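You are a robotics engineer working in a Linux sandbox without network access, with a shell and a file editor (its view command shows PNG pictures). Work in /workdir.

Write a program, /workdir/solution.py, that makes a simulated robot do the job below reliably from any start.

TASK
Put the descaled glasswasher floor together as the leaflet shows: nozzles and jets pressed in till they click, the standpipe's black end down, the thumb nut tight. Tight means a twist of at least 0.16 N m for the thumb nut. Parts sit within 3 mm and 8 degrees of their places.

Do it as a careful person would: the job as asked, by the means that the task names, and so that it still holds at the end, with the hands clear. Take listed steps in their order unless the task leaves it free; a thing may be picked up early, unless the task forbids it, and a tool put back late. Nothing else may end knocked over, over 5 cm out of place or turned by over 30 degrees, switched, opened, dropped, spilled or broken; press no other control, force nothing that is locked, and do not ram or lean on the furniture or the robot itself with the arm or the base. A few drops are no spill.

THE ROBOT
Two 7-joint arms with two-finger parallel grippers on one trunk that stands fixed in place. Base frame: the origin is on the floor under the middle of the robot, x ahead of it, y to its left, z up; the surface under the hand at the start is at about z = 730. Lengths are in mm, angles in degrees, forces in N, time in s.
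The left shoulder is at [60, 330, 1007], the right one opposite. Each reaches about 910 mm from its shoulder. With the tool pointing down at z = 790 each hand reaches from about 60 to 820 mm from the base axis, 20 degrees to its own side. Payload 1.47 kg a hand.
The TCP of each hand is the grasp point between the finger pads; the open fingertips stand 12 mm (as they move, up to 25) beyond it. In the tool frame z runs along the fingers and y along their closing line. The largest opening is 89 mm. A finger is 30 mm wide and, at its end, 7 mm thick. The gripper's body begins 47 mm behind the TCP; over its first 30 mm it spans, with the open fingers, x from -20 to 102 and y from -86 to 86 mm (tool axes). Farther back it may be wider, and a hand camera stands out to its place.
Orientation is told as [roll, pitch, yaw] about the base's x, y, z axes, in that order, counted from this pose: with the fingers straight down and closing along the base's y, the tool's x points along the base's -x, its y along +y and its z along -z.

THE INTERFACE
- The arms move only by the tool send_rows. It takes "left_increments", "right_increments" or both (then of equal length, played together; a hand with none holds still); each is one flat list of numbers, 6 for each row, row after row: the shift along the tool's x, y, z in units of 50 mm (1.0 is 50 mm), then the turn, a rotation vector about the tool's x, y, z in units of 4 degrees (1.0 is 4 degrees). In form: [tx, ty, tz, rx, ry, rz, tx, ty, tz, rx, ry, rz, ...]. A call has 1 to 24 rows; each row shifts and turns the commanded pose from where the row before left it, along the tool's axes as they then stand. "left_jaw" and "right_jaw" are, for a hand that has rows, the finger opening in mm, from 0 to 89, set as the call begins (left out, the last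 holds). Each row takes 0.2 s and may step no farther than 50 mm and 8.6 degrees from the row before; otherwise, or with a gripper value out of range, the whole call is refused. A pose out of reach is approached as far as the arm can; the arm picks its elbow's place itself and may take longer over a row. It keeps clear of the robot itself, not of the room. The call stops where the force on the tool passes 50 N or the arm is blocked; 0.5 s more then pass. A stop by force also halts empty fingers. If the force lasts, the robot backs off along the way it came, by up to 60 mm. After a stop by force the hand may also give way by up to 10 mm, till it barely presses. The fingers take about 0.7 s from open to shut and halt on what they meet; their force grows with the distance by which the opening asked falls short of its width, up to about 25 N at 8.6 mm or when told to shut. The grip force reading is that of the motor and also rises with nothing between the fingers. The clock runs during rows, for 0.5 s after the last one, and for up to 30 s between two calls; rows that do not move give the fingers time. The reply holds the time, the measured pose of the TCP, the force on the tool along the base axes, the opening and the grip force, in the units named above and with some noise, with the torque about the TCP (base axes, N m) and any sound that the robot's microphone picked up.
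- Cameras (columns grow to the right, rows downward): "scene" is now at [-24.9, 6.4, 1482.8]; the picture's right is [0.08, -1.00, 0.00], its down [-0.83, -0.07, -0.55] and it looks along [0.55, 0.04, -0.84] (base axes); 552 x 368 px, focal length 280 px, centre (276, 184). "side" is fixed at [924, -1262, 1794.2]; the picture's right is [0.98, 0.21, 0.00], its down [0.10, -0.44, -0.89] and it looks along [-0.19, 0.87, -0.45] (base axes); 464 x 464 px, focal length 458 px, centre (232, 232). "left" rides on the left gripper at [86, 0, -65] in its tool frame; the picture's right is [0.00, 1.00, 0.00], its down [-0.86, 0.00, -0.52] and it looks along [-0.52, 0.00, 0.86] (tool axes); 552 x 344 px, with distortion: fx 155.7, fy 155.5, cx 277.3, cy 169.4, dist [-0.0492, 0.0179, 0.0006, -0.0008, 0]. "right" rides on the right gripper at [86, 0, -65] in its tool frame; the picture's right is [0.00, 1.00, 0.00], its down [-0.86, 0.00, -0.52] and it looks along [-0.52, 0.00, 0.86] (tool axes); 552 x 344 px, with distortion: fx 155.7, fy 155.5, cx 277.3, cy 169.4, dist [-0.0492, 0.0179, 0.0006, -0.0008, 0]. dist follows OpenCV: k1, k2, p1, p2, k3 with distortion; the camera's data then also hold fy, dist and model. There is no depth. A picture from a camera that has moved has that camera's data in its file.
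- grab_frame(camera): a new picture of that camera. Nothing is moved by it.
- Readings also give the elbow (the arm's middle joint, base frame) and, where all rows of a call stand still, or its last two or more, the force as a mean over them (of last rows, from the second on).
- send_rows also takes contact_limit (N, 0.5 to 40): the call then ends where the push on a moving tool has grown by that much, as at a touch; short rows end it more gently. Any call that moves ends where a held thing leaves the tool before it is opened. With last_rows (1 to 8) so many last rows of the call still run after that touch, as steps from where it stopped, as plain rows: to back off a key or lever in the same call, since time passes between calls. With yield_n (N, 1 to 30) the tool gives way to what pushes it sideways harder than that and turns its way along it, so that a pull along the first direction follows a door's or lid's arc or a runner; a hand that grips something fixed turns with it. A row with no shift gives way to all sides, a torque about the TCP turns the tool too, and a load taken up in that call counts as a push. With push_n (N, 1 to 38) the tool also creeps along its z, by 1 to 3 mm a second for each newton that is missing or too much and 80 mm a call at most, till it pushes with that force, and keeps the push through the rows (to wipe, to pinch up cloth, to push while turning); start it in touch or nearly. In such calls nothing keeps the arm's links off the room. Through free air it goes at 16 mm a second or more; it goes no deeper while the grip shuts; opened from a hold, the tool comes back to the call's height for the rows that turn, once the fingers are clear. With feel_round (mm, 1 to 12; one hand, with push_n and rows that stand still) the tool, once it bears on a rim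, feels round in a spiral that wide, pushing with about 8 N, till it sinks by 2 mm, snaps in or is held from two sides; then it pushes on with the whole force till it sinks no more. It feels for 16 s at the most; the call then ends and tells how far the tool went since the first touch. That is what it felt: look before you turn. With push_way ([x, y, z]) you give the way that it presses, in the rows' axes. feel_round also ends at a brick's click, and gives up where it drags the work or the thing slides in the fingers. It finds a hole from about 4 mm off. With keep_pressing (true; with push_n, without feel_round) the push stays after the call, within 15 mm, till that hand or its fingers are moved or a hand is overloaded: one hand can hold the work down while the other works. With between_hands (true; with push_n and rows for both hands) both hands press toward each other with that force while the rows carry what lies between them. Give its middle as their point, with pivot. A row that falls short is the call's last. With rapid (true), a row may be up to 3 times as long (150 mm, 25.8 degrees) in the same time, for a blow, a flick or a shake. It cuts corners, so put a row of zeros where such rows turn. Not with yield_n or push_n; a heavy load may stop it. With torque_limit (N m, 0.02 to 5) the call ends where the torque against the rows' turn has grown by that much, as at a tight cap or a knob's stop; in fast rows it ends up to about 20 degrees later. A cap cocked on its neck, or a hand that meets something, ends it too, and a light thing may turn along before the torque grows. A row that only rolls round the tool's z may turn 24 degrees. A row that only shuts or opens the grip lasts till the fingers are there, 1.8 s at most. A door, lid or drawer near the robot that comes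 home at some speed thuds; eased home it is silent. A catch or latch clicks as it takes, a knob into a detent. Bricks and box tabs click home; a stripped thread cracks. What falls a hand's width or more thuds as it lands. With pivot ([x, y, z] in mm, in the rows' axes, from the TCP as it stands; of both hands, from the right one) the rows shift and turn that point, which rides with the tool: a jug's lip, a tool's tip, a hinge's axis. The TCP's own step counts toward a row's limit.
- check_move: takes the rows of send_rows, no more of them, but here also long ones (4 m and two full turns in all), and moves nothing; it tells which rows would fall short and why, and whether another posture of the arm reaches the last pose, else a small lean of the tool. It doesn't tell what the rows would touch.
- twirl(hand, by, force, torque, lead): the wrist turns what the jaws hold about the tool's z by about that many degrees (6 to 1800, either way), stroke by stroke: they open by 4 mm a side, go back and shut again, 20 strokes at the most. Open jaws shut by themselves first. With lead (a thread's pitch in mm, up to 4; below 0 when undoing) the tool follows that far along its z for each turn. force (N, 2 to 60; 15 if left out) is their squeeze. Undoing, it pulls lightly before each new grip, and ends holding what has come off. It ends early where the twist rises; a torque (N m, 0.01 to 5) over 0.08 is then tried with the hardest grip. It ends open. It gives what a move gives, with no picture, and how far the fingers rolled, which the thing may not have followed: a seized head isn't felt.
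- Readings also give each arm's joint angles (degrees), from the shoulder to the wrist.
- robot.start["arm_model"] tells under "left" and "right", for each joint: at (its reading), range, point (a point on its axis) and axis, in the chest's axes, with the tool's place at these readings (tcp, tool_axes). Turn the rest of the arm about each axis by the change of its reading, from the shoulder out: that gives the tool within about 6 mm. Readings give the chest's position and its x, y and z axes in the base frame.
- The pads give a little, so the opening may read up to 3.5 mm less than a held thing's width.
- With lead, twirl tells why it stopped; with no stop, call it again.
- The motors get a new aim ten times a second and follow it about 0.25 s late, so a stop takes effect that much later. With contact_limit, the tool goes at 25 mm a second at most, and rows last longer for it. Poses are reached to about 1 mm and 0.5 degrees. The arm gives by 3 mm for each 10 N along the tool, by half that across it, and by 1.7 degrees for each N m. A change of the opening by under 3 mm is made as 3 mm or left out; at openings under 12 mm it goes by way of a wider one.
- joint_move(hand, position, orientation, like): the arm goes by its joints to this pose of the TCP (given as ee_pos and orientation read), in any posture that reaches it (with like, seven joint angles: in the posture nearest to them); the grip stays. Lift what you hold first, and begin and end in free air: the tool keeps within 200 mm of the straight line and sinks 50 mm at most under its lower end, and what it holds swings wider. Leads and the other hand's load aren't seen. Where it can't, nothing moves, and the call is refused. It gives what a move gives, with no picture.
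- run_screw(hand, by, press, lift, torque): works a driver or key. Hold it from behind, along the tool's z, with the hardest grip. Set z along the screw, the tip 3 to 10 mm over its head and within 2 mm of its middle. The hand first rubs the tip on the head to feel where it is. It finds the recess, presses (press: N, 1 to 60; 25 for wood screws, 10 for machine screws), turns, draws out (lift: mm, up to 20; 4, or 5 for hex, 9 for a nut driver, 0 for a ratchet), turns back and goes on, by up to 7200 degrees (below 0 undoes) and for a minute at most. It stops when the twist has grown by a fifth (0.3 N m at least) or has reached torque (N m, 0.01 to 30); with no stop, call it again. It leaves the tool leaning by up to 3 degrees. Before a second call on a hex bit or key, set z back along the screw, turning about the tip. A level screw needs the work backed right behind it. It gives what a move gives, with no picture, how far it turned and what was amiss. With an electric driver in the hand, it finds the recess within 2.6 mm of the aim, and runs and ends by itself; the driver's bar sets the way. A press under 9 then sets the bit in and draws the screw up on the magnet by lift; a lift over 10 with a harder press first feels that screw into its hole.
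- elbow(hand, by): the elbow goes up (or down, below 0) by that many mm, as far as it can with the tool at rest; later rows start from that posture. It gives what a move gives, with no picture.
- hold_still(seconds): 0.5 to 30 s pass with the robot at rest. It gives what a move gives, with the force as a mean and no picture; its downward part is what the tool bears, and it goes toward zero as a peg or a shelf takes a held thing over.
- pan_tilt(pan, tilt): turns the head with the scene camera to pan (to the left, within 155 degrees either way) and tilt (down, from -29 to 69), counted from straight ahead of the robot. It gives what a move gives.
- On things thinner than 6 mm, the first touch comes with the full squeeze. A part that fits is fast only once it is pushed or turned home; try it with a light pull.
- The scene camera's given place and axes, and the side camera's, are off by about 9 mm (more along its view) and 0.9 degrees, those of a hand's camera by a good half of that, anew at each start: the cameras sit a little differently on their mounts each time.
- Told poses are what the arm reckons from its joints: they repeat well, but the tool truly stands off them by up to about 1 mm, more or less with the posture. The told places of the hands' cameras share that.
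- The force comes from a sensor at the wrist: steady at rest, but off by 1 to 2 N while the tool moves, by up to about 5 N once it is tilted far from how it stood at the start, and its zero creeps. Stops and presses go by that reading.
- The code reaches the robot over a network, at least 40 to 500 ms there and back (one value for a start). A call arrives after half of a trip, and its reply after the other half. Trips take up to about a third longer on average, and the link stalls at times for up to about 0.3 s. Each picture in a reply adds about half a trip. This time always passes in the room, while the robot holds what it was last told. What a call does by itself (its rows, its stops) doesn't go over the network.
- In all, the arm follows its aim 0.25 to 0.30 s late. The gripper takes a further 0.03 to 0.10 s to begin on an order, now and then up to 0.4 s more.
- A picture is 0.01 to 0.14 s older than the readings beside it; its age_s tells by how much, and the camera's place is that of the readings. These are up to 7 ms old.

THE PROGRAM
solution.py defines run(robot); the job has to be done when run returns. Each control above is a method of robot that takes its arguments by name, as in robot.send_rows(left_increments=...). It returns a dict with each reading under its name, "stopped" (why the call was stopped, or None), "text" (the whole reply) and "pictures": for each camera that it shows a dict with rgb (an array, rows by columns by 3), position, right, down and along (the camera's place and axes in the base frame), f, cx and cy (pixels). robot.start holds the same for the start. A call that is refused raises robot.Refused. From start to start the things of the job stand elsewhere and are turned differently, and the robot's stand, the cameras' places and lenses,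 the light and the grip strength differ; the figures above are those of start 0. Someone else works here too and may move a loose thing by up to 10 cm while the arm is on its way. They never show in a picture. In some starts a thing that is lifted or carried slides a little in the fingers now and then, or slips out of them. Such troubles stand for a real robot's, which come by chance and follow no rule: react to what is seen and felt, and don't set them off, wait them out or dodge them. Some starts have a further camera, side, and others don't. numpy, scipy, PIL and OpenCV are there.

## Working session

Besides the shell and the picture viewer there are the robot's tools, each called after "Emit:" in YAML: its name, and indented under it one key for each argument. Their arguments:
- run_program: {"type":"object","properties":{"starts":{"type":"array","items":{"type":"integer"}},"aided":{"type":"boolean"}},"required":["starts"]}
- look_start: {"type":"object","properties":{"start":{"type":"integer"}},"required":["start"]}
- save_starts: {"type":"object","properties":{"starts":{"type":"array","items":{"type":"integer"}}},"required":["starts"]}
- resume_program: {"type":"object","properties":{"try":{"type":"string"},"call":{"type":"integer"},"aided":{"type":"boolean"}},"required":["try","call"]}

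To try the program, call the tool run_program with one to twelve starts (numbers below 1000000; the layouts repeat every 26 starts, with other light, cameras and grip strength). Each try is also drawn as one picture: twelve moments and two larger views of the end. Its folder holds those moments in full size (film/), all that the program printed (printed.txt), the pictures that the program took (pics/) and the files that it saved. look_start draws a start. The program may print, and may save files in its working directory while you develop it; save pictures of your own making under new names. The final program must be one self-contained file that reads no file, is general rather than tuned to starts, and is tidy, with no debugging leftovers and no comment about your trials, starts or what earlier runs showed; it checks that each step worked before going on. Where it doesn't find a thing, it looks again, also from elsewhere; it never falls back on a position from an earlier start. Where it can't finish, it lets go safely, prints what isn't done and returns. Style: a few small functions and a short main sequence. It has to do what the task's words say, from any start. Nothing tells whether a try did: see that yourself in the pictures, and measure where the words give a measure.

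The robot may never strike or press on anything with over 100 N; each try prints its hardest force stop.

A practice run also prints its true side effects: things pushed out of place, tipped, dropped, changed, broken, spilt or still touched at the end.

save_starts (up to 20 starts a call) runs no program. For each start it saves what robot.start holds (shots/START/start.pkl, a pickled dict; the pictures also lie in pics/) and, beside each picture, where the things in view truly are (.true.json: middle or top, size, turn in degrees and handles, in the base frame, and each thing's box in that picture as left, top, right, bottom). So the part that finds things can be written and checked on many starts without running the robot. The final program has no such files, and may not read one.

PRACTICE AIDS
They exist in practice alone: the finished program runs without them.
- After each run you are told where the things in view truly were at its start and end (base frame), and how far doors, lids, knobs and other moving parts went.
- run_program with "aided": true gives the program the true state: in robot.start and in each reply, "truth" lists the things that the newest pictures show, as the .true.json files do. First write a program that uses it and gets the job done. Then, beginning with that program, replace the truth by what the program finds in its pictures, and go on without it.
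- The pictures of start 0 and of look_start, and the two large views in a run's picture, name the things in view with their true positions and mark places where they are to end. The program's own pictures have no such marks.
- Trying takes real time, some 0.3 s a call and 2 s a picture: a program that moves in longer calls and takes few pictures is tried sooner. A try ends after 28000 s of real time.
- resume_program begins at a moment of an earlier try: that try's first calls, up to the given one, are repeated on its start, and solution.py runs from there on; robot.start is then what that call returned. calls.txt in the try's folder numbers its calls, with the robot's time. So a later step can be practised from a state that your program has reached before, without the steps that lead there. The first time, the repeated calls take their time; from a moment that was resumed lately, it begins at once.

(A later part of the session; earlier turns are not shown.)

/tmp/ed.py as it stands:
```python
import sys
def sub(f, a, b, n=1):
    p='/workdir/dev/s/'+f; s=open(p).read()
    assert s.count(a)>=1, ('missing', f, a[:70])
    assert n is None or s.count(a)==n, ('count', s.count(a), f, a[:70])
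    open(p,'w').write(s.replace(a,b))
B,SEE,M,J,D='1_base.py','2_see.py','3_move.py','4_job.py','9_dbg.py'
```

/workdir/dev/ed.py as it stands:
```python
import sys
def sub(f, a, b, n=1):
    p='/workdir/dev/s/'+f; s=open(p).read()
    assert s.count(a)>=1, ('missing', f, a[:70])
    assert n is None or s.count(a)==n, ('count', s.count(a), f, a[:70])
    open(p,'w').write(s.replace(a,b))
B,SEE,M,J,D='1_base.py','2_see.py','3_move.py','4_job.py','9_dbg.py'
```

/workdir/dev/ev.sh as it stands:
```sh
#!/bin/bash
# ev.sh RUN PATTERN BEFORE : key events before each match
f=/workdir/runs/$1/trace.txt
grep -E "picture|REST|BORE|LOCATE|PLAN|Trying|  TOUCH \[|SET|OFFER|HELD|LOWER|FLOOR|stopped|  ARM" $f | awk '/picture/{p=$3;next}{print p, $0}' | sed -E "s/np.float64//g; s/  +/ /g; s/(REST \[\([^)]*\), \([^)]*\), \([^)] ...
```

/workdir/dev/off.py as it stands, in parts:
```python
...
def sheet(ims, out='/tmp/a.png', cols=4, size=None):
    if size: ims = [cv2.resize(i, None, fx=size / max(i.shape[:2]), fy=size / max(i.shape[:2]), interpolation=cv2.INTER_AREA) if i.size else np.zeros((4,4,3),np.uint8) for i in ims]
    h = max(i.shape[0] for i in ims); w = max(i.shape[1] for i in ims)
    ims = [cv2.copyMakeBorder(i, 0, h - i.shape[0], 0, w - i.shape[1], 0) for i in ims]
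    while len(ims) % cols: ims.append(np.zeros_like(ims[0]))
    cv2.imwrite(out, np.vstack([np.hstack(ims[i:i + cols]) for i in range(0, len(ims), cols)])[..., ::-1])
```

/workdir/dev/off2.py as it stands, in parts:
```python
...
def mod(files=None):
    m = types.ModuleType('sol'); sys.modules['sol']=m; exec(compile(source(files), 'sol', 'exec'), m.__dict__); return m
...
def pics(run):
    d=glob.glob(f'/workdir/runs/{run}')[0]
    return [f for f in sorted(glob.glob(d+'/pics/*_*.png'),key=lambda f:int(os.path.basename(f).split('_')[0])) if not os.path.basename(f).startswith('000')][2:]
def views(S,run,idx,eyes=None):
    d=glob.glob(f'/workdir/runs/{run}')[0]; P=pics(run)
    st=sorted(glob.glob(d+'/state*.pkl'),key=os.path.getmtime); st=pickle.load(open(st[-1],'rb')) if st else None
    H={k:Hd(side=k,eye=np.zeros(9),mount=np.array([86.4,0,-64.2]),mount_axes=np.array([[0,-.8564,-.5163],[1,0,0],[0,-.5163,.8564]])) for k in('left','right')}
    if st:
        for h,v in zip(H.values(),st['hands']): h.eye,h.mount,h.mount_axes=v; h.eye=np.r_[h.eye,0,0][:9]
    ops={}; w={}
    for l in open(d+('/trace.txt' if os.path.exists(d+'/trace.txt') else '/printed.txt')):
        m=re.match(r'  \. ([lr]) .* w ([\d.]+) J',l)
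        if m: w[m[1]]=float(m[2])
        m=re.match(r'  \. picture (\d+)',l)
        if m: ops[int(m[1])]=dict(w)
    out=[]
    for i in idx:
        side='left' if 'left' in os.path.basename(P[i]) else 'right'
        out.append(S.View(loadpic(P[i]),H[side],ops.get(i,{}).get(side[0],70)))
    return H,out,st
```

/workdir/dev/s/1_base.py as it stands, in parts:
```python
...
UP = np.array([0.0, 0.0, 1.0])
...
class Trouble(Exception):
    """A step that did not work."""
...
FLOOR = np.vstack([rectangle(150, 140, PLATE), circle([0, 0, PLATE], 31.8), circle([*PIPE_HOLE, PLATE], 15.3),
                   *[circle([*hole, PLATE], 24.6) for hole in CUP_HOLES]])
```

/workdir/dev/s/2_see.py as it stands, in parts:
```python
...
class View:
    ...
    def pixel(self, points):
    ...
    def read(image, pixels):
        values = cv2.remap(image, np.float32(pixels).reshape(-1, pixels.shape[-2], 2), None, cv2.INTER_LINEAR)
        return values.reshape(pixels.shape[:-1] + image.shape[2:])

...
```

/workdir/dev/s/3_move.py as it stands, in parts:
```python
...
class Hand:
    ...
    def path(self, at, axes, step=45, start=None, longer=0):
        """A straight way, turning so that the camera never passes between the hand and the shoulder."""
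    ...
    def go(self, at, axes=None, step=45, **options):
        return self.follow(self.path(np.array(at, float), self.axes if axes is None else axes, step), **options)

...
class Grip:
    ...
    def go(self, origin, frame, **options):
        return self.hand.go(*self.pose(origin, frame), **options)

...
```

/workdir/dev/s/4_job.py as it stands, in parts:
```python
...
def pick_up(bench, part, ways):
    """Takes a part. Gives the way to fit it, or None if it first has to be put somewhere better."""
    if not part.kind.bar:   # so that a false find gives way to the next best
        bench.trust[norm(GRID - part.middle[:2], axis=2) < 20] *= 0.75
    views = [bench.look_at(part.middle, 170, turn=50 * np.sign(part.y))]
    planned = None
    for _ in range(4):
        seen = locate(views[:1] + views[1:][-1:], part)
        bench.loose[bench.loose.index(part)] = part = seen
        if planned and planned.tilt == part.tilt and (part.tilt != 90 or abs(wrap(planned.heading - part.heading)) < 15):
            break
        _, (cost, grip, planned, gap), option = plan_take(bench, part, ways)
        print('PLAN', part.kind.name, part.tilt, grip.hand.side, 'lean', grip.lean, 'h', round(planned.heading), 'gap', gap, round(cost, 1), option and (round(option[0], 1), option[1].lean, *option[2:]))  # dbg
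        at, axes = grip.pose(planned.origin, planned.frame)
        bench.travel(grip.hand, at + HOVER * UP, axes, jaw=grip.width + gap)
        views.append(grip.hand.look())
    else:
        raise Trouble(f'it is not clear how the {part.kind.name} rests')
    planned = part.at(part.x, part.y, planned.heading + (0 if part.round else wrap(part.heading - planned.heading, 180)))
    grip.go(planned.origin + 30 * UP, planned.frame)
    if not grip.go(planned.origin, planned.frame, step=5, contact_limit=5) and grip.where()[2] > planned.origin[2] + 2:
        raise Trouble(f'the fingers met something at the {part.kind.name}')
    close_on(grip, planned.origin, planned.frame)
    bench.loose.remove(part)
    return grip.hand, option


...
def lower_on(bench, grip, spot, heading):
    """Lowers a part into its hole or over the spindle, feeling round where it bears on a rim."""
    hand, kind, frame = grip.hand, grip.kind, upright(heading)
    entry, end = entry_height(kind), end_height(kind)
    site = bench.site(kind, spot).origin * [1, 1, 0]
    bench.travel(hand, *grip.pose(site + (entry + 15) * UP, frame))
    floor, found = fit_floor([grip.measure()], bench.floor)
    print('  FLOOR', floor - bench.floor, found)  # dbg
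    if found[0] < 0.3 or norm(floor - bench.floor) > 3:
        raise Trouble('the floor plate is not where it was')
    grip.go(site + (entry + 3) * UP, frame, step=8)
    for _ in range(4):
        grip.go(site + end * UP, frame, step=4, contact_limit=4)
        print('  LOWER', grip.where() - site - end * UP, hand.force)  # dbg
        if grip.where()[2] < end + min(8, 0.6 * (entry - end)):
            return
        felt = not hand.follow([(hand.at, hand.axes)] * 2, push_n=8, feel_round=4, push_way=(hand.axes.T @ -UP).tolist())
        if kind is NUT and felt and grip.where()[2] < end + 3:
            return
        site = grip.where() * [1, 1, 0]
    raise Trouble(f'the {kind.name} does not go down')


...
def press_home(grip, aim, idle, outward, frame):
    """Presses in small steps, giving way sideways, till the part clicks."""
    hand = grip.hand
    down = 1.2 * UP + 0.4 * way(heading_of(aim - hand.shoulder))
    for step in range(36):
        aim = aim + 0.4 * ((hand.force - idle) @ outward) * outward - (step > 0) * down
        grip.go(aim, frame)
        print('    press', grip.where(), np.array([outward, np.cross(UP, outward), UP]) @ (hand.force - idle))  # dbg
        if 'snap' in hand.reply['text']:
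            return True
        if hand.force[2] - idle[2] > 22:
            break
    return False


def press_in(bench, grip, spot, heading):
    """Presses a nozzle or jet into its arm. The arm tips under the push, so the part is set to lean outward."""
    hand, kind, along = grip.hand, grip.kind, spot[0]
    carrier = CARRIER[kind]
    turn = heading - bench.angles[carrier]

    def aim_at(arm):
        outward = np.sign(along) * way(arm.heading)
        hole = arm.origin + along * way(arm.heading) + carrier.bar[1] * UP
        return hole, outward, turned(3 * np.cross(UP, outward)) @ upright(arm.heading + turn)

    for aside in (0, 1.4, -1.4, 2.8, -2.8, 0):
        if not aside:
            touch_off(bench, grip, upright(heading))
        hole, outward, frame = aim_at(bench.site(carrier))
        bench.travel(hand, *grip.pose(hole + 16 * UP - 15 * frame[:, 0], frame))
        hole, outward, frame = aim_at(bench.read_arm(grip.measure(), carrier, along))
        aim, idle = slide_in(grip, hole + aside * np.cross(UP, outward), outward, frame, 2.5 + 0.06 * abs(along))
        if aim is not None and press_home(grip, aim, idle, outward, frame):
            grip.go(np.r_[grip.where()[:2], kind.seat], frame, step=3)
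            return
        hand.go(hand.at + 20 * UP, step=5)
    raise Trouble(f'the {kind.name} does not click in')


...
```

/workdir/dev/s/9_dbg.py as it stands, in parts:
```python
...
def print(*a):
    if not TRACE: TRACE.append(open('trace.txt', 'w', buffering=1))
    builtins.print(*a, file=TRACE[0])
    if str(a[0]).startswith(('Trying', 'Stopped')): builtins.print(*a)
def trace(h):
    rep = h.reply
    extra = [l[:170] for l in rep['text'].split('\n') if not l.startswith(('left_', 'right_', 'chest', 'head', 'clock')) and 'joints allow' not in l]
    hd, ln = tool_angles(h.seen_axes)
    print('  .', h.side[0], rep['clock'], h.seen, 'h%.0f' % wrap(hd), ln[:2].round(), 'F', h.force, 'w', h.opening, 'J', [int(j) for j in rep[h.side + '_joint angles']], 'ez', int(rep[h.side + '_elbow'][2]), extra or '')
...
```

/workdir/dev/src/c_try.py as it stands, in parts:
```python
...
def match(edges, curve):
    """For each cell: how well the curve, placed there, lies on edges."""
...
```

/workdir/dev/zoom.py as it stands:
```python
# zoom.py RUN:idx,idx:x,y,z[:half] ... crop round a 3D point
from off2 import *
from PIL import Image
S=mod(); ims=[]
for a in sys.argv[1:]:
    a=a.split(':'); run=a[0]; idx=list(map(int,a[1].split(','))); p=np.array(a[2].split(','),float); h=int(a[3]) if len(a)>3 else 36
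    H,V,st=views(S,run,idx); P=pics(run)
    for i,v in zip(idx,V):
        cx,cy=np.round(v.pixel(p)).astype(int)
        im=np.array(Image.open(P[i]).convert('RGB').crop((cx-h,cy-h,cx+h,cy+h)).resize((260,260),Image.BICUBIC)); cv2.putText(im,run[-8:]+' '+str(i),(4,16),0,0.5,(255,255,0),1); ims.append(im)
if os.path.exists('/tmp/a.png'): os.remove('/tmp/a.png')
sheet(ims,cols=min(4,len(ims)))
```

```bash
cd /workdir/dev && cat > lo2.py <<'EOF'
import sys,re,glob,collections
import numpy as np
np.set_printoptions(precision=2,suppress=True,linewidth=200)
C=collections.defaultdict(list)
for pre in sys.argv[1:]:
  for d in sorted(glob.glob(f'/workdir/runs/{pre}*')):
    cur=None; last=None
    for l in open(d+'/trace.txt'):
        m=re.match(r'  \. ([lr]) [\d.]+ \[(.*?)\] h(-?\d+) \[(.*?)\]',l)
        if m: last=(m[1],np.array(m[2].split(),float),float(m[3]),np.array(m[4].split(),float))
        m=re.match(r'  HELD (.*?) \[(.*?)\] \[(.*?)\]',l)
        if m: cur=dict(kind=m[1],shift=np.array(m[2].split(),float),found=float(m[3]),h=last[2],lean=np.hypot(*last[3]),low=[],run=d[-11:]); C[m[1]].append(cur)
        m=re.match(r'  FLOOR \[(.*?)\]',l)
        if m: cur['floor']=np.array(m[1].split(),float)[:2]
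        m=re.match(r'  LOWER \[(.*?)\]',l)
        if m: cur['low'].append((np.array(m[1].split(),float),last[1]))
for k,v in C.items():
    v=[c for c in v if c['low'] and len(c['low'])<=3]
    if not v: continue
    R=[]
    for c in v:
        e0,p0=c['low'][0]; e1,p1=c['low'][-1]
        err=(p1-p0+e0)[:2]; a=np.radians(c['h']); F=np.array([[np.cos(a),np.sin(a)],[-np.sin(a),np.cos(a)]])
        R.append([*(F@err),*c['shift'],*(F@c['floor']),c['lean'],len(c['low'])])
    R=np.array(R); 
    print(k,len(R),'err',R[:,:2].mean(0),R[:,:2].std(0),'shift',R[:,2:4].mean(0),R[:,2:4].std(0),'floor',R[:,4:6].mean(0),R[:,4:6].std(0))
    for i in (0,1):
        A=np.c_[np.ones(len(R)),R[:,2+i],R[:,4+i],R[:,6]/10]; co=np.linalg.lstsq(A,R[:,i],rcond=None)[0]; print('     axis',i,'const,shift,floor,lean',co,'res',(R[:,i]-A@co).std().round(2))
EOF
python3 lo2.py 031 033 037 039
```

```text
standpipe 47 err [-0.78 -0.29] [1.11 0.53] shift [-0.78 -0.29] [0.76 0.64] floor [-0.16 -0.13] [0.36 0.29]
     axis 0 const,shift,floor,lean [-0.62  0.4   1.2   0.41] res 0.98
     axis 1 const,shift,floor,lean [-0.26  0.42  0.07  0.13] res 0.43
filter cup 95 err [-0.73 -0.3 ] [0.9  0.69] shift [-0.29 -0.19] [0.81 0.53] floor [-0.19 -0.32] [0.32 0.33]
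     axis 0 const,shift,floor,lean [-0.44  0.37  0.72 -0.13] res 0.82
     axis 1 const,shift,floor,lean [-0.16  0.29  0.46  0.21] res 0.62
strainer lid 94 err [ 0.02 -0.07] [0.6  0.44] shift [ 0.32 -0.33] [0.55 0.57] floor [-0.22 -0.34] [0.42 0.39]
     axis 0 const,shift,floor,lean [0.02 0.11 0.33 0.12] res 0.57
     axis 1 const,shift,floor,lean [-0.03  0.06  0.1   0.05] res 0.43
bush 47 err [-0.03 -0.26] [0.76 0.51] shift [-0.35 -0.27] [0.67 0.52] floor [-0.05  0.04] [0.37 0.22]
     axis 0 const,shift,floor,lean [ 0.31  0.8   0.28 -0.12] res 0.52
     axis 1 const,shift,floor,lean [-0.14  0.38  0.6  -0.09] res 0.44
wash arm 46 err [ 0.07 -0.19] [1.07 0.85] shift [-0.29 -0.32] [0.67 0.76] floor [-0.03 -0.04] [0.31 0.32]
     axis 0 const,shift,floor,lean [0.05 0.74 0.09 0.48] res 0.79
     axis 1 const,shift,floor,lean [-0.04  0.61  0.29  0.12] res 0.7
spacer 46 err [-0.25 -0.34] [0.52 0.47] shift [-0.19 -0.33] [0.49 0.54] floor [-0.05  0.04] [0.35 0.2 ]
     axis 0 const,shift,floor,lean [-0.42 -0.04  0.66  0.2 ] res 0.44
     axis 1 const,shift,floor,lean [-0.32  0.09  0.44 -0.  ] res 0.46
rinse arm 46 err [-0.12 -0.37] [0.65 0.65] shift [-0.1  -0.23] [0.41 0.9 ] floor [ 0.08 -0.19] [0.18 0.34]
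     axis 0 const,shift,floor,lean [-0.07  0.3  -0.4   0.02] res 0.63
     axis 1 const,shift,floor,lean [-0.15  0.27  1.04  0.07] res 0.48
washer 45 err [-0.26 -0.15] [0.45 0.49] shift [-0.34 -0.39] [0.49 0.6 ] floor [-0.02  0.03] [0.29 0.27]
     axis 0 const,shift,floor,lean [-0.12  0.33  0.13 -0.1 ] res 0.43
     axis 1 const,shift,floor,lean [-0.03  0.26  0.28 -0.1 ] res 0.44
thumb nut 45 err [ 0.07 -0.3 ] [0.81 0.37] shift [-0.35 -0.32] [0.46 0.57] floor [0.05 0.05] [0.34 0.25]
     axis 0 const,shift,floor,lean [ 0.08  0.03 -0.14  0.2 ] res 0.81
     axis 1 const,shift,floor,lean [-0.2   0.42  0.14  0.56] res 0.26
```

```bash
cd /workdir/dev && grep -E " 270\.3 s" ../runs/039_start83/calls.txt; grep -E " (430\.3|214\.9) s" ../runs/039_start80/calls.txt; cat > ../solution.py <<'EOF'
import numpy as np
from scipy.spatial.transform import Rotation
def run(robot):
    r=robot.start
    A=Rotation.from_euler('xyz',r['right_orientation'],degrees=True).as_matrix()@np.diag([-1.,1,-1])
    way=(A.T@[0,0,-1]).tolist()
    print(r['right_ee_pos'])
    for _ in range(3):
        r=robot.send_rows(right_increments=[0.0]*12,push_n=4,feel_round=4,push_way=way)
        print(r['clock'],r['right_ee_pos'],r['right_contact_force'],r['right_ft_torque'],[l[:110] for l in r['text'].split('\n') if 'touch' in l or 'stopped' in l])
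        if r['right_ee_pos'][2]<robot.start['right_ee_pos'][2]-22: break
EOF
```

```text
135 270.3 s send_rows
93 214.9 s send_rows
170 430.3 s send_rows
```

Emit:
resume_program:
  try: "039_start83"
  call: 135

```text
start 83: the program ran to its end; ended at 277 s after 1 calls; force stops 0; side effects: gw cup0 is still touched; picture: runs/040_start83/film.png
truly, at the start (base frame, mm): glasswasher floor middle [638.0, 43.0, 799.0], turned -90.0 degrees; filter cup middle [732.0, -188.0, 750.0], turned -73.0 degrees; strainer lid middle [650.0, -338.0, 741.0], turned 165.0 degrees; filter cup middle [482.0, -294.0, 750.0], turned -86.0 degrees; strainer lid middle [849.0, -233.0, 741.0], turned -170.0 degrees; standpipe middle [555.0, -198.0, 759.0], turned 13.0 degrees; bearing bush middle [616.0, -223.0, 737.0], turned -143.0 degrees; wash arm middle [609.0, 265.0, 739.0], turned -4.0 degrees; spacer middle [713.0, -370.0, 737.0], turned -71.0 degrees; rinse arm middle [633.0, 348.0, 738.0], turned -2.0 degrees; thrust washer middle [462.0, -162.0, 734.0], turned -51.0 degrees; wash nozzle middle [448.0, 524.0, 740.0], turned 121.0 degrees; wash nozzle middle [458.0, 371.0, 740.0], turned 170.0 degrees; wash nozzle middle [539.0, 551.0, 740.0], turned 40.0 degrees; wash nozzle middle [786.0, 569.0, 740.0], turned 30.0 degrees; rinse jet middle [771.0, 428.0, 737.0], turned 5.0 degrees
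truly, at the end (base frame, mm): glasswasher floor middle [638.0, 43.0, 799.0], turned -90.0 degrees; filter cup middle [555.0, 144.0, 757.0], turned -43.0 degrees; strainer lid middle [650.0, -338.0, 741.0], turned 165.0 degrees; filter cup middle [553.0, -56.0, 757.0], turned -56.0 degrees; strainer lid middle [849.0, -233.0, 741.0], turned -170.0 degrees; standpipe middle [722.0, -47.0, 766.0], turned -15.0 degrees; bearing bush middle [616.0, -223.0, 737.0], turned -143.0 degrees; wash arm middle [609.0, 265.0, 739.0], turned -4.0 degrees; spacer middle [713.0, -370.0, 737.0], turned -71.0 degrees; rinse arm middle [633.0, 348.0, 738.0], turned -2.0 degrees; thrust washer middle [462.0, -162.0, 734.0], turned -51.0 degrees; wash nozzle middle [448.0, 524.0, 740.0], turned 121.0 degrees; wash nozzle middle [458.0, 371.0, 740.0], turned 170.0 degrees; wash nozzle middle [539.0, 551.0, 740.0], turned 40.0 degrees; rinse jet middle [455.0, 433.0, 737.0], turned 155.0 degrees; rinse jet middle [454.0, 202.0, 737.0], turned 34.0 degrees
[554.3, 143.9, 819.6]
277.4 [554.2, 143.3, 793.6] [0.0, -0.3, 1.1] [0.04, 0.12, 0.03] ['the right tool went since the first touch: [-0.1, -0.5, -26.0]', 'stopped in row 2 (right hand): it sank and bears again, or is held from two sides; the commanded pose is now t']
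```

Emit:
resume_program:
  try: "039_start80"
  call: 170

```text
start 80: the program ran to its end; ended at 436 s after 1 calls; force stops 0; side effects: gw cup1 is still touched; picture: runs/041_start80/film.png
truly, at the start (base frame, mm): glasswasher floor middle [658.0, -9.0, 799.0], turned -88.0 degrees; filter cup middle [711.0, -441.0, 750.0], turned -69.0 degrees; strainer lid middle [594.0, -459.0, 741.0], turned 148.0 degrees; filter cup middle [568.0, -237.0, 750.0], turned -72.0 degrees; strainer lid middle [461.0, -260.0, 741.0], turned -17.0 degrees; standpipe middle [559.0, -314.0, 759.0], turned -46.0 degrees; bearing bush middle [667.0, -214.0, 737.0], turned 113.0 degrees; wash arm middle [626.0, 205.0, 739.0], turned -1.0 degrees; spacer middle [830.0, -349.0, 737.0], turned 104.0 degrees; rinse arm middle [578.0, 268.0, 738.0], turned 2.0 degrees; thrust washer middle [736.0, -327.0, 734.0], turned -2.0 degrees; wash nozzle middle [670.0, 553.0, 740.0], turned 103.0 degrees; wash nozzle middle [593.0, 494.0, 740.0], turned 118.0 degrees; wash nozzle middle [790.0, 294.0, 740.0], turned 171.0 degrees; wash nozzle middle [639.0, 481.0, 740.0], turned 140.0 degrees; rinse jet middle [464.0, 361.0, 737.0], turned -98.0 degrees
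truly, at the end (base frame, mm): glasswasher floor middle [658.0, -9.0, 799.0], turned -88.0 degrees; filter cup middle [711.0, -441.0, 750.0], turned -69.0 degrees; strainer lid middle [594.0, -459.0, 741.0], turned 148.0 degrees; filter cup middle [570.0, 88.0, 757.0], turned -42.0 degrees; strainer lid middle [461.0, -260.0, 741.0], turned -17.0 degrees; standpipe middle [748.0, -95.0, 766.0], turned -60.0 degrees; bearing bush middle [667.0, -214.0, 737.0], turned 113.0 degrees; wash arm middle [626.0, 205.0, 739.0], turned -1.0 degrees; spacer middle [830.0, -349.0, 737.0], turned 104.0 degrees; rinse arm middle [578.0, 268.0, 738.0], turned 2.0 degrees; thrust washer middle [736.0, -327.0, 734.0], turned -2.0 degrees; wash nozzle middle [670.0, 553.0, 740.0], turned 103.0 degrees; wash nozzle middle [593.0, 494.0, 740.0], turned 118.0 degrees; wash nozzle middle [639.0, 481.0, 740.0], turned 140.0 degrees; rinse jet middle [464.0, 361.0, 737.0], turned -98.0 degrees; rinse jet middle [426.0, 372.0, 737.0], turned 12.0 degrees
[568.7, 87.8, 816.2]
435.9 [569.1, 87.2, 790.1] [-0.2, 0.1, 0.5] [0.0, -0.02, 0.0] ['the right tool went since the first touch: [0.0, -0.8, -26.2]', 'stopped in row 2 (right hand): it sank and bears again, or is held from two sides; the commanded pose is now t']
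```

Emit:
resume_program:
  try: "039_start80"
  call: 93

```text
start 80: the program ran to its end; ended at 224 s after 1 calls; force stops 0; side effects: gw pipe is still touched; picture: runs/042_start80/film.png
truly, at the start (base frame, mm): glasswasher floor middle [658.0, -9.0, 799.0], turned -88.0 degrees; filter cup middle [711.0, -441.0, 750.0], turned -69.0 degrees; strainer lid middle [594.0, -459.0, 741.0], turned 148.0 degrees; filter cup middle [568.0, -237.0, 750.0], turned -72.0 degrees; strainer lid middle [461.0, -260.0, 741.0], turned -17.0 degrees; standpipe middle [559.0, -314.0, 759.0], turned -46.0 degrees; bearing bush middle [667.0, -214.0, 737.0], turned 113.0 degrees; wash arm middle [626.0, 205.0, 739.0], turned -1.0 degrees; spacer middle [830.0, -349.0, 737.0], turned 104.0 degrees; rinse arm middle [578.0, 268.0, 738.0], turned 2.0 degrees; thrust washer middle [736.0, -327.0, 734.0], turned -2.0 degrees; wash nozzle middle [670.0, 553.0, 740.0], turned 103.0 degrees; wash nozzle middle [593.0, 494.0, 740.0], turned 118.0 degrees; wash nozzle middle [790.0, 294.0, 740.0], turned 171.0 degrees; wash nozzle middle [639.0, 481.0, 740.0], turned 140.0 degrees; rinse jet middle [464.0, 361.0, 737.0], turned -98.0 degrees
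truly, at the end (base frame, mm): glasswasher floor middle [658.0, -9.0, 799.0], turned -88.0 degrees; filter cup middle [711.0, -441.0, 750.0], turned -69.0 degrees; strainer lid middle [594.0, -459.0, 741.0], turned 148.0 degrees; filter cup middle [568.0, -237.0, 750.0], turned -72.0 degrees; strainer lid middle [461.0, -260.0, 741.0], turned -17.0 degrees; standpipe middle [748.0, -95.0, 766.0], turned -46.0 degrees; bearing bush middle [667.0, -214.0, 737.0], turned 113.0 degrees; wash arm middle [626.0, 205.0, 739.0], turned -1.0 degrees; spacer middle [830.0, -349.0, 737.0], turned 104.0 degrees; rinse arm middle [578.0, 268.0, 738.0], turned 2.0 degrees; thrust washer middle [736.0, -327.0, 734.0], turned -2.0 degrees; wash nozzle middle [670.0, 553.0, 740.0], turned 103.0 degrees; wash nozzle middle [593.0, 494.0, 740.0], turned 118.0 degrees; wash nozzle middle [639.0, 481.0, 740.0], turned 140.0 degrees; rinse jet middle [464.0, 361.0, 737.0], turned -98.0 degrees; rinse jet middle [426.0, 372.0, 737.0], turned 12.0 degrees
[749.3, -94.4, 828.0]
223.9 [747.5, -95.3, 800.2] [0.3, 0.3, 0.1] [-0.02, -0.02, 0.0] ['the right tool went since the first touch: [-1.1, -1.3, -27.8]', 'stopped in row 2 (right hand): it sank and bears again, or is held from two sides; the commanded pose is now t']
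```

```bash
cd /workdir/dev && python3 - <<'EOF'
from ed import *
sub(J,"""    for _ in range(4):
        grip.go(site + end * UP, frame, step=4, contact_limit=4)""","""    for push in (4, 4, 6, 8):
        grip.go(site + end * UP, frame, step=4, contact_limit=4)""")
sub(J,"push_n=8, feel_round=4","push_n=push, feel_round=4")
EOF
./ev.sh 039_start79 "Trying" 5; echo;  ./ev.sh 039_start82 "Trying" 26 | grep -v "\. [lr]"
```

```text
14 LOCATE standpipe 0 [ 675.43 -452.17 0. ] [0.82] 730.0
14 PLANS [(1.3)]
14 PLAN standpipe 0 right lean 10 h 345 gap 16 0.0 ((1.3), 10, (90, 85), 30)
15 LOCATE standpipe 0 [ 675.15 -452.48 0. ] [0.87] 730.0
15 . r 138.9 [ 674.76 -451.97 818.7 ] h-15 [ -3. -10.] F [-0.4 -0.1 -0.2] w 0.0 ['stopped in row 2 (right hand): the held thing left the tool
15 Trying again: the standpipe slipped out of the fingers
--
86 PLANS [(96.9), (51.7), (116.6)]
86 PLAN jet 90 left lean 0 h -50 gap 10 35.4 None
87 REST [36. 36. 10. 54. 39. 42. 43. 51. 10. 10.]
87 LOCATE jet 90 [575.17 374.99 -51. ] [0.84] 730.0
87 . l 1145.8 [582.44 366.17 767.3 ] h-51 [0. 0.] F [-0.5 0.4 0. ] w 23.6 ["stopped in row 7 (left hand): TOUCH
87 Trying again: the fingers met something at the jet
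--
94 PLANS [(96.8), (52.6), (116.9)]
94 PLAN jet 90 left lean 40 h 311 gap 10 35.7 None
95 REST [51. 56. 8. 75. 51. 51. 53. 82. 8. 8.]
95 LOCATE jet 90 [575.4 374.92 305.73] [0.81] 730.0
95 . l 1208.1 [573.74 377.37 762.6 ] h-54 [-32. -23.] F [-0.5 2.8 -0.4] w 24.4 ["stopped in row 7 (left hand): TOUCH
95 Trying again: the fingers met something at the jet
--
116 LOCATE thumb nut 0 [ 555.99 -332.43 -0. ] [0.83] 730.0
116 PLANS [(0.9)]
116 PLAN thumb nut 0 right lean 0 h 0 gap 16 0.0 ((0.9), 0, (0, 0), 30)
117 LOCATE thumb nut 0 [ 556.41 -332.48 -0. ] [0.73] 730.0
117 . r 1464.9 [ 580.56 -178.97 830.4 ] h12 [ 0. -0.] F [-0.6 -1.3 0.8] w 0.0 ['stopped in row 5 (right hand): the held thing left the tool
117 Trying again: the thumb nut slipped out of the fingers

47 REST [ 8. 13. 27. 21. 25. 26. 24. 25. 25. 26.]
47 BORE 0.45
47 LOCATE nozzle 0 [741.09 -15.44 18.26] [1.] 730.0
47 PLANS [(3.8)]
47 PLAN nozzle 0 left lean 20 h 330 gap 16 0.4 ((3.4), 20, (60, 0), (339.393684471313))
48 REST [12. 19. 41. 39. 35. 40. 38. 43. 38. 37.]
48 BORE 0.45
48 LOCATE nozzle 0 [741.33 -14.89 -4.7 ] [0.76] 730.0
49 HELD nozzle [-0.31 -0.21] [0.52]
49 TOUCH [0.3 0.03 0. ] [ 0.1 -0.3 0.8]
50 HELD nozzle [-0.01 0.06] [0.52]
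50 ARM [550.12 -40.4 250.76 -0.09] [0.61
51 HELD nozzle [0.02 0.09] [0.52]
51 ARM [550.18 -40. 251.51 -0.31] [0.64
52 HELD nozzle [0. 0.1] [0.36]
52 ARM [549.64 -40.43 248.11 -0.1 ] [0.63
53 HELD nozzle [-0.18 -0.27] [0.33]
53 ARM [549.94 -40.27 242.64 -0.14] [0.62
54 HELD nozzle [ 1.16 -2.4 ] [0.27]
54 ARM [550.06 -39.82 240.92 -0.35] [0.62
55 HELD nozzle [0.27 2.43] [0.4]
55 TOUCH [ 0.35 -0.03 -3.8 ] [ 1.5 -0.6 0.6]
56 HELD nozzle [ 0.58 -0.15] [0.42]
56 ARM [549.5 -40.58 241.72 -0.36] [0.63
56 Trying again: the nozzle does not click in
```

```bash
cd /workdir/dev && sed -n '/picture 50/,/picture 53/p' ../runs/039_start82/trace.txt | grep -E "slide|press|picture|heard" | cut -c1-90 | awk '{printf "%s\n",$0}' | head -60; python3 zoom.py 039_start82:50,51,53,54,55,56:530,-97,820:50 2>&1 | tail -2;  ./ev.sh 039_start79 "SET DOWN" 6 | tail -22; grep RACK ../runs/039_start79/trace.txt | tail -3
```

```text
  . picture 50
    slide [-3.12  0.08 -2.57] [-1.22 -0.74  4.2 ]
    slide [-3.08  0.31 -2.56] [-2.24 -0.25  4.3 ]
    slide [-3.08  0.31 -2.56] [-2.27 -0.16  4.3 ]
    slide [-2.05  0.6  -2.86] [-2.85 -0.04  4.7 ]
    slide [-1.07  0.52 -2.86] [-2.97 -0.29  4.7 ]
    slide [-1.07  0.52 -2.96] [-3.  -0.2  5.1]
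    slide [ 4.61 -0.89 -3.48] [ 0.44 -0.06  4.3 ]
  . picture 51
    slide [-3.15  0.06 -2.86] [-1.68 -0.67  4.7 ]
    slide [-3.09  0.19 -2.86] [-1.55 -0.41  4.6 ]
    slide [-3.06  0.22 -2.86] [-2.91 -0.13  4.7 ]
    slide [-1.32  0.38 -3.16] [-2.91 -0.45  5.  ]
    slide [-1.13  0.44 -3.16] [-3.19 -0.22  5.1 ]
    slide [ 0.74  0.41 -3.36] [-2.81 -0.41  5.2 ]
    slide [ 0.93  0.35 -3.36] [-3.57 -0.35  5.4 ]
    slide [ 1.15  0.32 -3.36] [-3.51 -0.22  5.3 ]
    slide [ 2.76  0.16 -3.36] [-3.41 -0.51  5.8 ]
    slide [ 2.98  0.2  -3.36] [-3.76 -0.41  5.9 ]
    slide [ 3.21  0.22 -3.45] [-4.9  -1.11  6.3 ]
    slide [ 3.17  0.32 -3.45] [-4.81 -0.76  6.2 ]
    slide [ 3.27  0.68 -3.55] [-6.48 -1.11  6.7 ]
    slide [ 3.24  0.78 -3.55] [-6.29 -0.73  6.5 ]
    slide [ 3.27  1.06 -3.55] [-7.43 -1.11  6.9 ]
    press [ 532.31 -100.71  810.44] [-4.36  0.44  6.  ]
    press [ 532.09 -100.67  810.44] [-3.23 -0.13  6.5 ]
    press [ 531.94 -100.55  810.43] [-1.87  0.22  8.  ]
    press [ 531.79 -100.44  810.32] [-1.04  0.92  8.9 ]
    press [ 531.59 -100.34  810.32] [-1.27  0.31 10.3 ]
    press [ 531.33 -100.22  810.22] [-0.47  0.47 11.  ]
    press [ 531.01 -100.18  810.32] [-0.7   0.19 12.3 ]
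    press [ 530.99 -100.14  810.22] [-1.07 -0.25 13.6 ]
    press [ 530.94 -100.12  810.22] [-0.28 -0.1  14.4 ]
    press [ 530.96 -100.16  810.11] [ 0.1 -0.6 16.5]
    press [ 530.86 -100.16  809.91] [-0.19 -1.33 17.8 ]
    press [530.52 -99.88 809.41] [-0.92 -1.36 18.7 ]
    press [529.29 -98.84 807.61] [-1.48 -3.45 18.5 ]
    press [529.7  -98.74 807.21] [-0.79 -2.37 19.2 ]
    press [528.84 -98.12 806.01] [-0.19 -3.23 19.5 ]
    press [528.29 -97.84 804.21] [-0.22 -2.81 18.8 ]
    press [528.75 -97.96 804.21] [ 0.06 -1.45 19.4 ]
    press [528.8  -97.94 804.11] [ 0.48 -1.42 20.5 ]
    press [528.96 -98.06 804.01] [ 0.32 -0.63 21.5 ]
    press [529.02 -98.09 803.91] [-0.19 -1.64 24.  ]
  . picture 52
    slide [-3.46 -0.98 -5.56] [-0.52  0.22  2.8 ]
    slide [-3.34 -0.91 -5.55] [-1.32 -0.21  3.2 ]
    slide [-0.74 -1.74 -7.15] [-0.57 -0.45  3.  ]
    slide [-0.04 -1.03 -6.16] [-0.37 -0.15  0.7 ]
    slide [ 1.2  -1.72 -5.96] [-0.09 -0.04  0.5 ]
    slide [ 1.59 -1.28 -6.95] [-1.3   0.02  0.5 ]
    slide [ 1.93 -1.16 -6.55] [-2.82  0.05  1.3 ]
    press [523.76 -97.   807.74] [-1.37  0.2   0.4 ]
    press [523.63 -96.46 806.84] [-0.07  0.19  0.7 ]
    press [523.83 -96.16 805.74] [-0.3  0.2  2. ]
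    press [523.67 -96.04 805.64] [0.37 0.15 3.3 ]
    press [523.73 -96.07 805.54] [ 0.15 -0.37  4.5 ]
    press [523.69 -96.09 805.43] [-0.24  0.33  5.6 ]
    press [523.65 -96.12 805.33] [-0.37 -0.15  6.8 ]
    press [523.78 -96.06 805.34] [-0.72 -0.61  8.2 ]
104 REST [24. 26. 3. 39. 26. 27. 27. 42. 3. 3.]
104 LOCATE jet 90 [575.7 374.35 308.53] [0.81] 730.0
104 PLANS [(88.5), (38.0), (107.4)]
104 PLAN jet 90 left lean 45 h 309 gap 16 20.8 None
105 REST [56. 62. 13. 86. 60. 58. 57. 90. 13. 13.]
105 LOCATE jet 90 [575.49 375.48 308.91] [0.84] 730.0
105 SET DOWN 640.0 330.0 120
RACK [610. 434.   0.] 0.53
RACK [612. 438. 178.] 0.55
RACK [612. 438. 178.] 0.45
```

View /tmp/a.png

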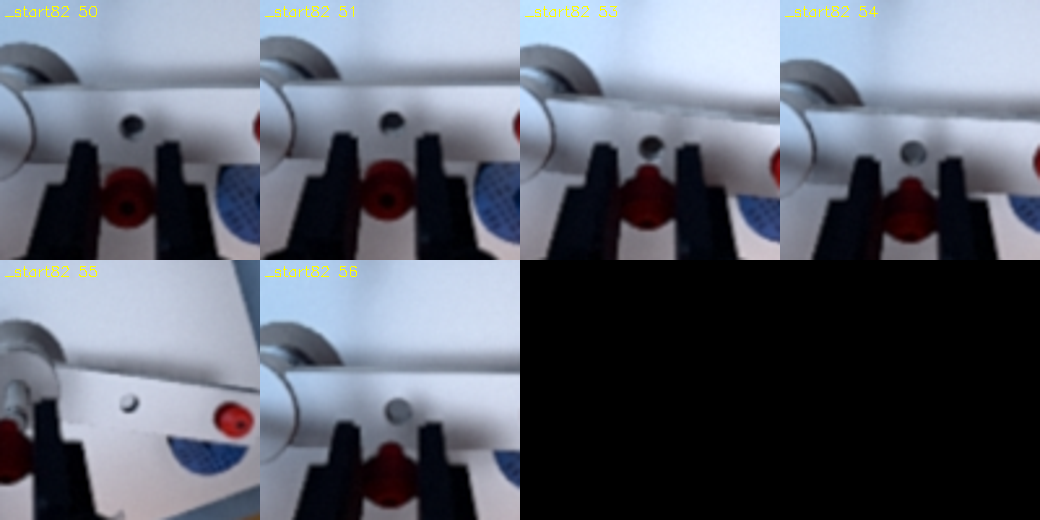

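```bash
cd /workdir/dev && cat > sl2.py <<'EOF'
import sys,re,glob,collections
import numpy as np
C=collections.Counter(); T=[]; bad=[]
for pre in sys.argv[1:]:
  for d in sorted(glob.glob(f'/workdir/runs/{pre}*')):
    seq=None
    for l in open(d+'/trace.txt'):
        m=re.match(r'  TOUCH \[(.*?)\]',l)
        if m:
            T.append(float(m[1].split()[2]))
            if seq is None: seq=''
        if seq is None: continue
        if l.startswith('  ARM'): seq+='a'
        if l.startswith('    press') and not seq.endswith('p'): seq+='p'
        if l.startswith(('DONE','Trying')):
            C[l.split()[1]+' '+seq]+=1; seq=None
print(sorted(C.items())); T=np.array(T); print(np.percentile(T,[0,1,5,50,95,99,100]).round(1))
EOF
python3 sl2.py 031 033 037 039
```

```text
[('again: aapapaaap', 1), ('jet aaaap', 1), ('jet aaap', 3), ('jet aap', 1), ('jet ap', 178), ('nozzle aaaaap', 1), ('nozzle aaap', 7), ('nozzle aap', 10), ('nozzle ap', 166)]
[-3.8 -1.1 -0.7  0.   1.1  1.6  2.4]
```

```bash
cd /workdir/dev && cat > t42.py <<'EOF'
from off2 import *
from PIL import Image
S=mod(); ims={}
for d in sorted(glob.glob('/workdir/runs/03[01379]*')):
    run=os.path.basename(d); lay=int(run.split('start')[1])%26
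    if lay in ims or not os.path.exists(d+'/trace.txt'): continue
    for l in open(d+'/trace.txt'):
        m=re.match(r'  \. picture (\d+)',l)
        if m: i=int(m[1])
        m=re.match(r'  LOCATE standpipe 0 \[(.*?)\] \[(.*?)\]',l)
        if m and float(m[2])>0.5: p=np.array(m[1].split(),float); break
    H,V,st=views(S,run,[i]); P=pics(run); p[2]=755
    cx,cy=np.round(V[0].pixel(p)).astype(int); h=40
    im=np.array(Image.open(P[i]).convert('RGB').crop((cx-h,cy-h,cx+h,cy+h)).resize((130,130),Image.BICUBIC)); cv2.putText(im,str(lay),(4,16),0,0.5,(255,255,0),1); ims[lay]=im
os.path.exists('/tmp/a.png') and os.remove('/tmp/a.png')
sheet([ims[k] for k in sorted(ims)],cols=7); print(len(ims))
EOF
python3 t42.py 2>&1 | tail -3
```

```text
26
```

View /tmp/a.png

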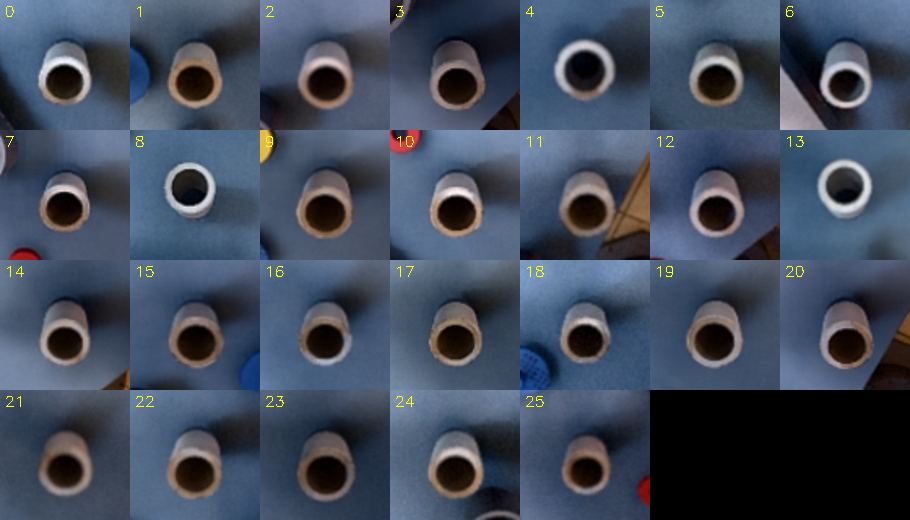

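```bash
cd /workdir/dev && python3 - <<'EOF'
from ed import *
sub(J,"""        if 'snap' in hand.reply['text']:
            return True
        if hand.force[2] - idle[2] > 22:
            break
    return False
""","""        if 'snap' in hand.reply['text']:
            return
        if hand.force[2] - idle[2] > 22:
            break
    hand.go(hand.at + 20 * UP, step=5)
    raise Trouble(f'the {grip.kind.name} does not click in')
""")
sub(J,"""        if aim is not None and press_home(grip, aim, idle, outward, frame):
            grip.go(""","""        if aim is not None:
            press_home(grip, aim, idle, outward, frame)
            grip.go(""")
sub(J,"""        hand.go(hand.at + 20 * UP, step=5)
    raise Trouble(f'the {kind.name} does not click in')""","""        hand.go(hand.at + 20 * UP, step=5)
    raise Trouble(f'the {kind.name} does not find its hole')""")
EOF
cat > final.sh <<'EOF'
#!/bin/bash
# final build: no debugging lines
cd /workdir/dev; cat s/[1-4]*.py | grep -v '# dbg$' > ${1:-../solution.py}
EOF
chmod +x final.sh; ./final.sh /tmp/clean.py; cat > lint.py <<'EOF'
import ast,sys,builtins
src=open(sys.argv[1]).read(); T=ast.parse(src)
allnames=[n.id for n in ast.walk(T) if isinstance(n,ast.Name) and isinstance(n.ctx,ast.Load)]+[n.attr for n in ast.walk(T) if isinstance(n,ast.Attribute) and isinstance(n.ctx,ast.Load)]
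stores={n.id for n in ast.walk(T) if isinstance(n,ast.Name) and isinstance(n.ctx,ast.Store)}|{n.name for n in ast.walk(T) if isinstance(n,(ast.FunctionDef,ast.ClassDef,ast.ExceptHandler))}|{n.arg for n in ast.walk(T) if isinstance(n,ast.arg)}|{(a.asname or a.name) for n in ast.walk(T) if isinstance(n,(ast.Import,ast.ImportFrom)) for a in n.names}
print('undefined',{n.id for n in ast.walk(T) if isinstance(n,ast.Name) and n.id not in stores and not hasattr(builtins,n.id)})
for f in ast.walk(T):
    if isinstance(f,ast.FunctionDef):
        st={n.id for n in ast.walk(f) if isinstance(n,ast.Name) and isinstance(n.ctx,ast.Store)}|{a.arg for a in f.args.args}
        ld={n.id for n in ast.walk(f) if isinstance(n,ast.Name) and isinstance(n.ctx,ast.Load)}
        u=st-ld-{'_','self'}
        if u: print('unused in',f.name,u)
        if f.name not in allnames and not f.name.startswith('__'): print('uncalled',f.name)
print('globals unused',{n.id for s in T.body if isinstance(s,ast.Assign) for n in ast.walk(s) if isinstance(n,ast.Name) and isinstance(n.ctx,ast.Store)}-set(allnames))
print('attrs unused',{n.attr for n in ast.walk(T) if isinstance(n,ast.Attribute) and isinstance(n.ctx,ast.Store)}-set(allnames))
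L=src.split('\n'); print(len(L),'lines; longest',sorted((len(l) for l in L),reverse=True)[:8], sum(len(l)>130 for l in L))
EOF
python3 lint.py /tmp/clean.py; awk 'length>130{print FILENAME":"FNR": "$0}' s/[1-4]*.py | grep -v "# dbg"
```

```text
undefined set()
unused in pick_up {'cost'}
unused in hand_over {'found'}
uncalled run
unused in measure {'found'}
unused in survey {'found'}
globals unused set()
attrs unused set()
1304 lines; longest [151, 148, 141, 141, 141, 141, 141, 140] 21
s/2_see.py:248:     score, place = peak(*search(level, foot, face, (0.45, -0.35, 0.15), np.arange(-40, 40, 1.5)), free * (GRID[..., 0] > floor[0]))
s/2_see.py:252:     return [placed(rectangle(97 * (1 - k / 20), 215, TABLE + 13.3 * (k + 1), 4) + [[97, 0, 0], [0, 0, 0]], *place) for k in range(20)]
s/2_see.py:258:     score, place = peak(*search(from_above(views, RACK), edges, rectangle(100, 10, 0), (0.08, -0.02, -0.3), range(0, 180, 2)), free)
s/2_see.py:288:         key = max((key for key in scores if key[0] in kinds), key=lambda key: peak(*scores[key], free)[0] * (2 if key[0].bar else 1))
s/2_see.py:313:     """Fits a nozzle or jet to its coloured patch: standing, upside down, and lying in eight ways. Gives (misfit, part) for each."""
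s/3_move.py:32:             self.axes = self.axes @ turned(Rotation.from_matrix(self.axes.T @ self.seen_axes).as_rotvec(degrees=True) / self.count)
s/3_move.py:54:                 rows += [*self.axes.T @ (at - self.at) / 50, *Rotation.from_matrix(self.axes.T @ axes).as_rotvec(degrees=True) / 4]
s/3_move.py:157:         return room.cost(self.hand, at, axes, gripper_points(self.width + gap)) + self.hand.strain(at + (top - origin[2]) * UP, axes)
s/3_move.py:239:         points = np.vstack([gripper_points(hand.opening), gripper_points(jaw or hand.opening)] + ([hand.grip.points()] if hand.grip else []))
s/3_move.py:241:         for up, down, back in sorted(((a, b, c) for a in rises for b in rises for c in (0, 80, 160)), key=lambda r: r @ np.array([1, 1, 2])):
s/3_move.py:249:             if np.isfinite(hand.strain(places[1:], frames[1:]).sum()) and not room.crowding(np.linspace(swept[:-1], swept[1:], 4)).any():
s/4_job.py:39:             cost += min(15, *(fitting_cost(bench, room, grip, site, heading + side) + grip.lean / 8 for grip in grips for side in (90, -90)))
s/4_job.py:48:             goals += [(abs(off) / 5 - abs(spot[0]) / 50, spot, bench.site(kind).heading + side + off) for side in (90, -90) for off in (-15, 0, 15)]
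s/4_job.py:54:     grips = [Grip.upright(hand, kind, lean) for hand in bench.hands for lean in ((0, 2, 4, 6) if kind is NUT else (0, 10, 20, 30, 40))]
s/4_job.py:55:     return [min(((cost + grip.lean / (1 if kind is NUT else 8) + fitting_cost(bench, room, grip, bench.site(kind, spot), heading), grip, spot, heading)
s/4_job.py:69:     return min(((grip.cost(room, turn.origin, turn.frame, turn.origin[2] + HOVER, gap) + (gap < 16) + 15 * (grip.lean > 40), grip, turn, gap)
s/4_job.py:97:     return [Grip(hand, part, point, width, heading + skew, lean, aside) for point, width, heading in holds for skew, lean, aside in stances]
s/4_job.py:192:     offered = frame @ turned([0, 0, -90] if giving.tilt == 90 else [0, 0, 90]) @ (np.eye(3) if giving.tilt == 90 else giving.frame)
s/4_job.py:197:     place = min(places, key=lambda p: 3 * giving.cost(room, p - 20 * UP, offered, p[2]) + 3 * taking.cost(room, p - 20 * UP, frame, p[2], 30)
s/4_job.py:211:     shift, found = fit_part([taking.hand.look()], part.kind, lambda v: (origin + frame[:, :2] @ v, frame), [0, 0], [5, 1.5], (4, 2, 1.5))
s/4_job.py:369:         for hand, along, facing, lean in ((a, b, c, d) for a in bench.hands for b in (86, -86) for c in (0, 180) for d in (0, 15, 30)):
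```

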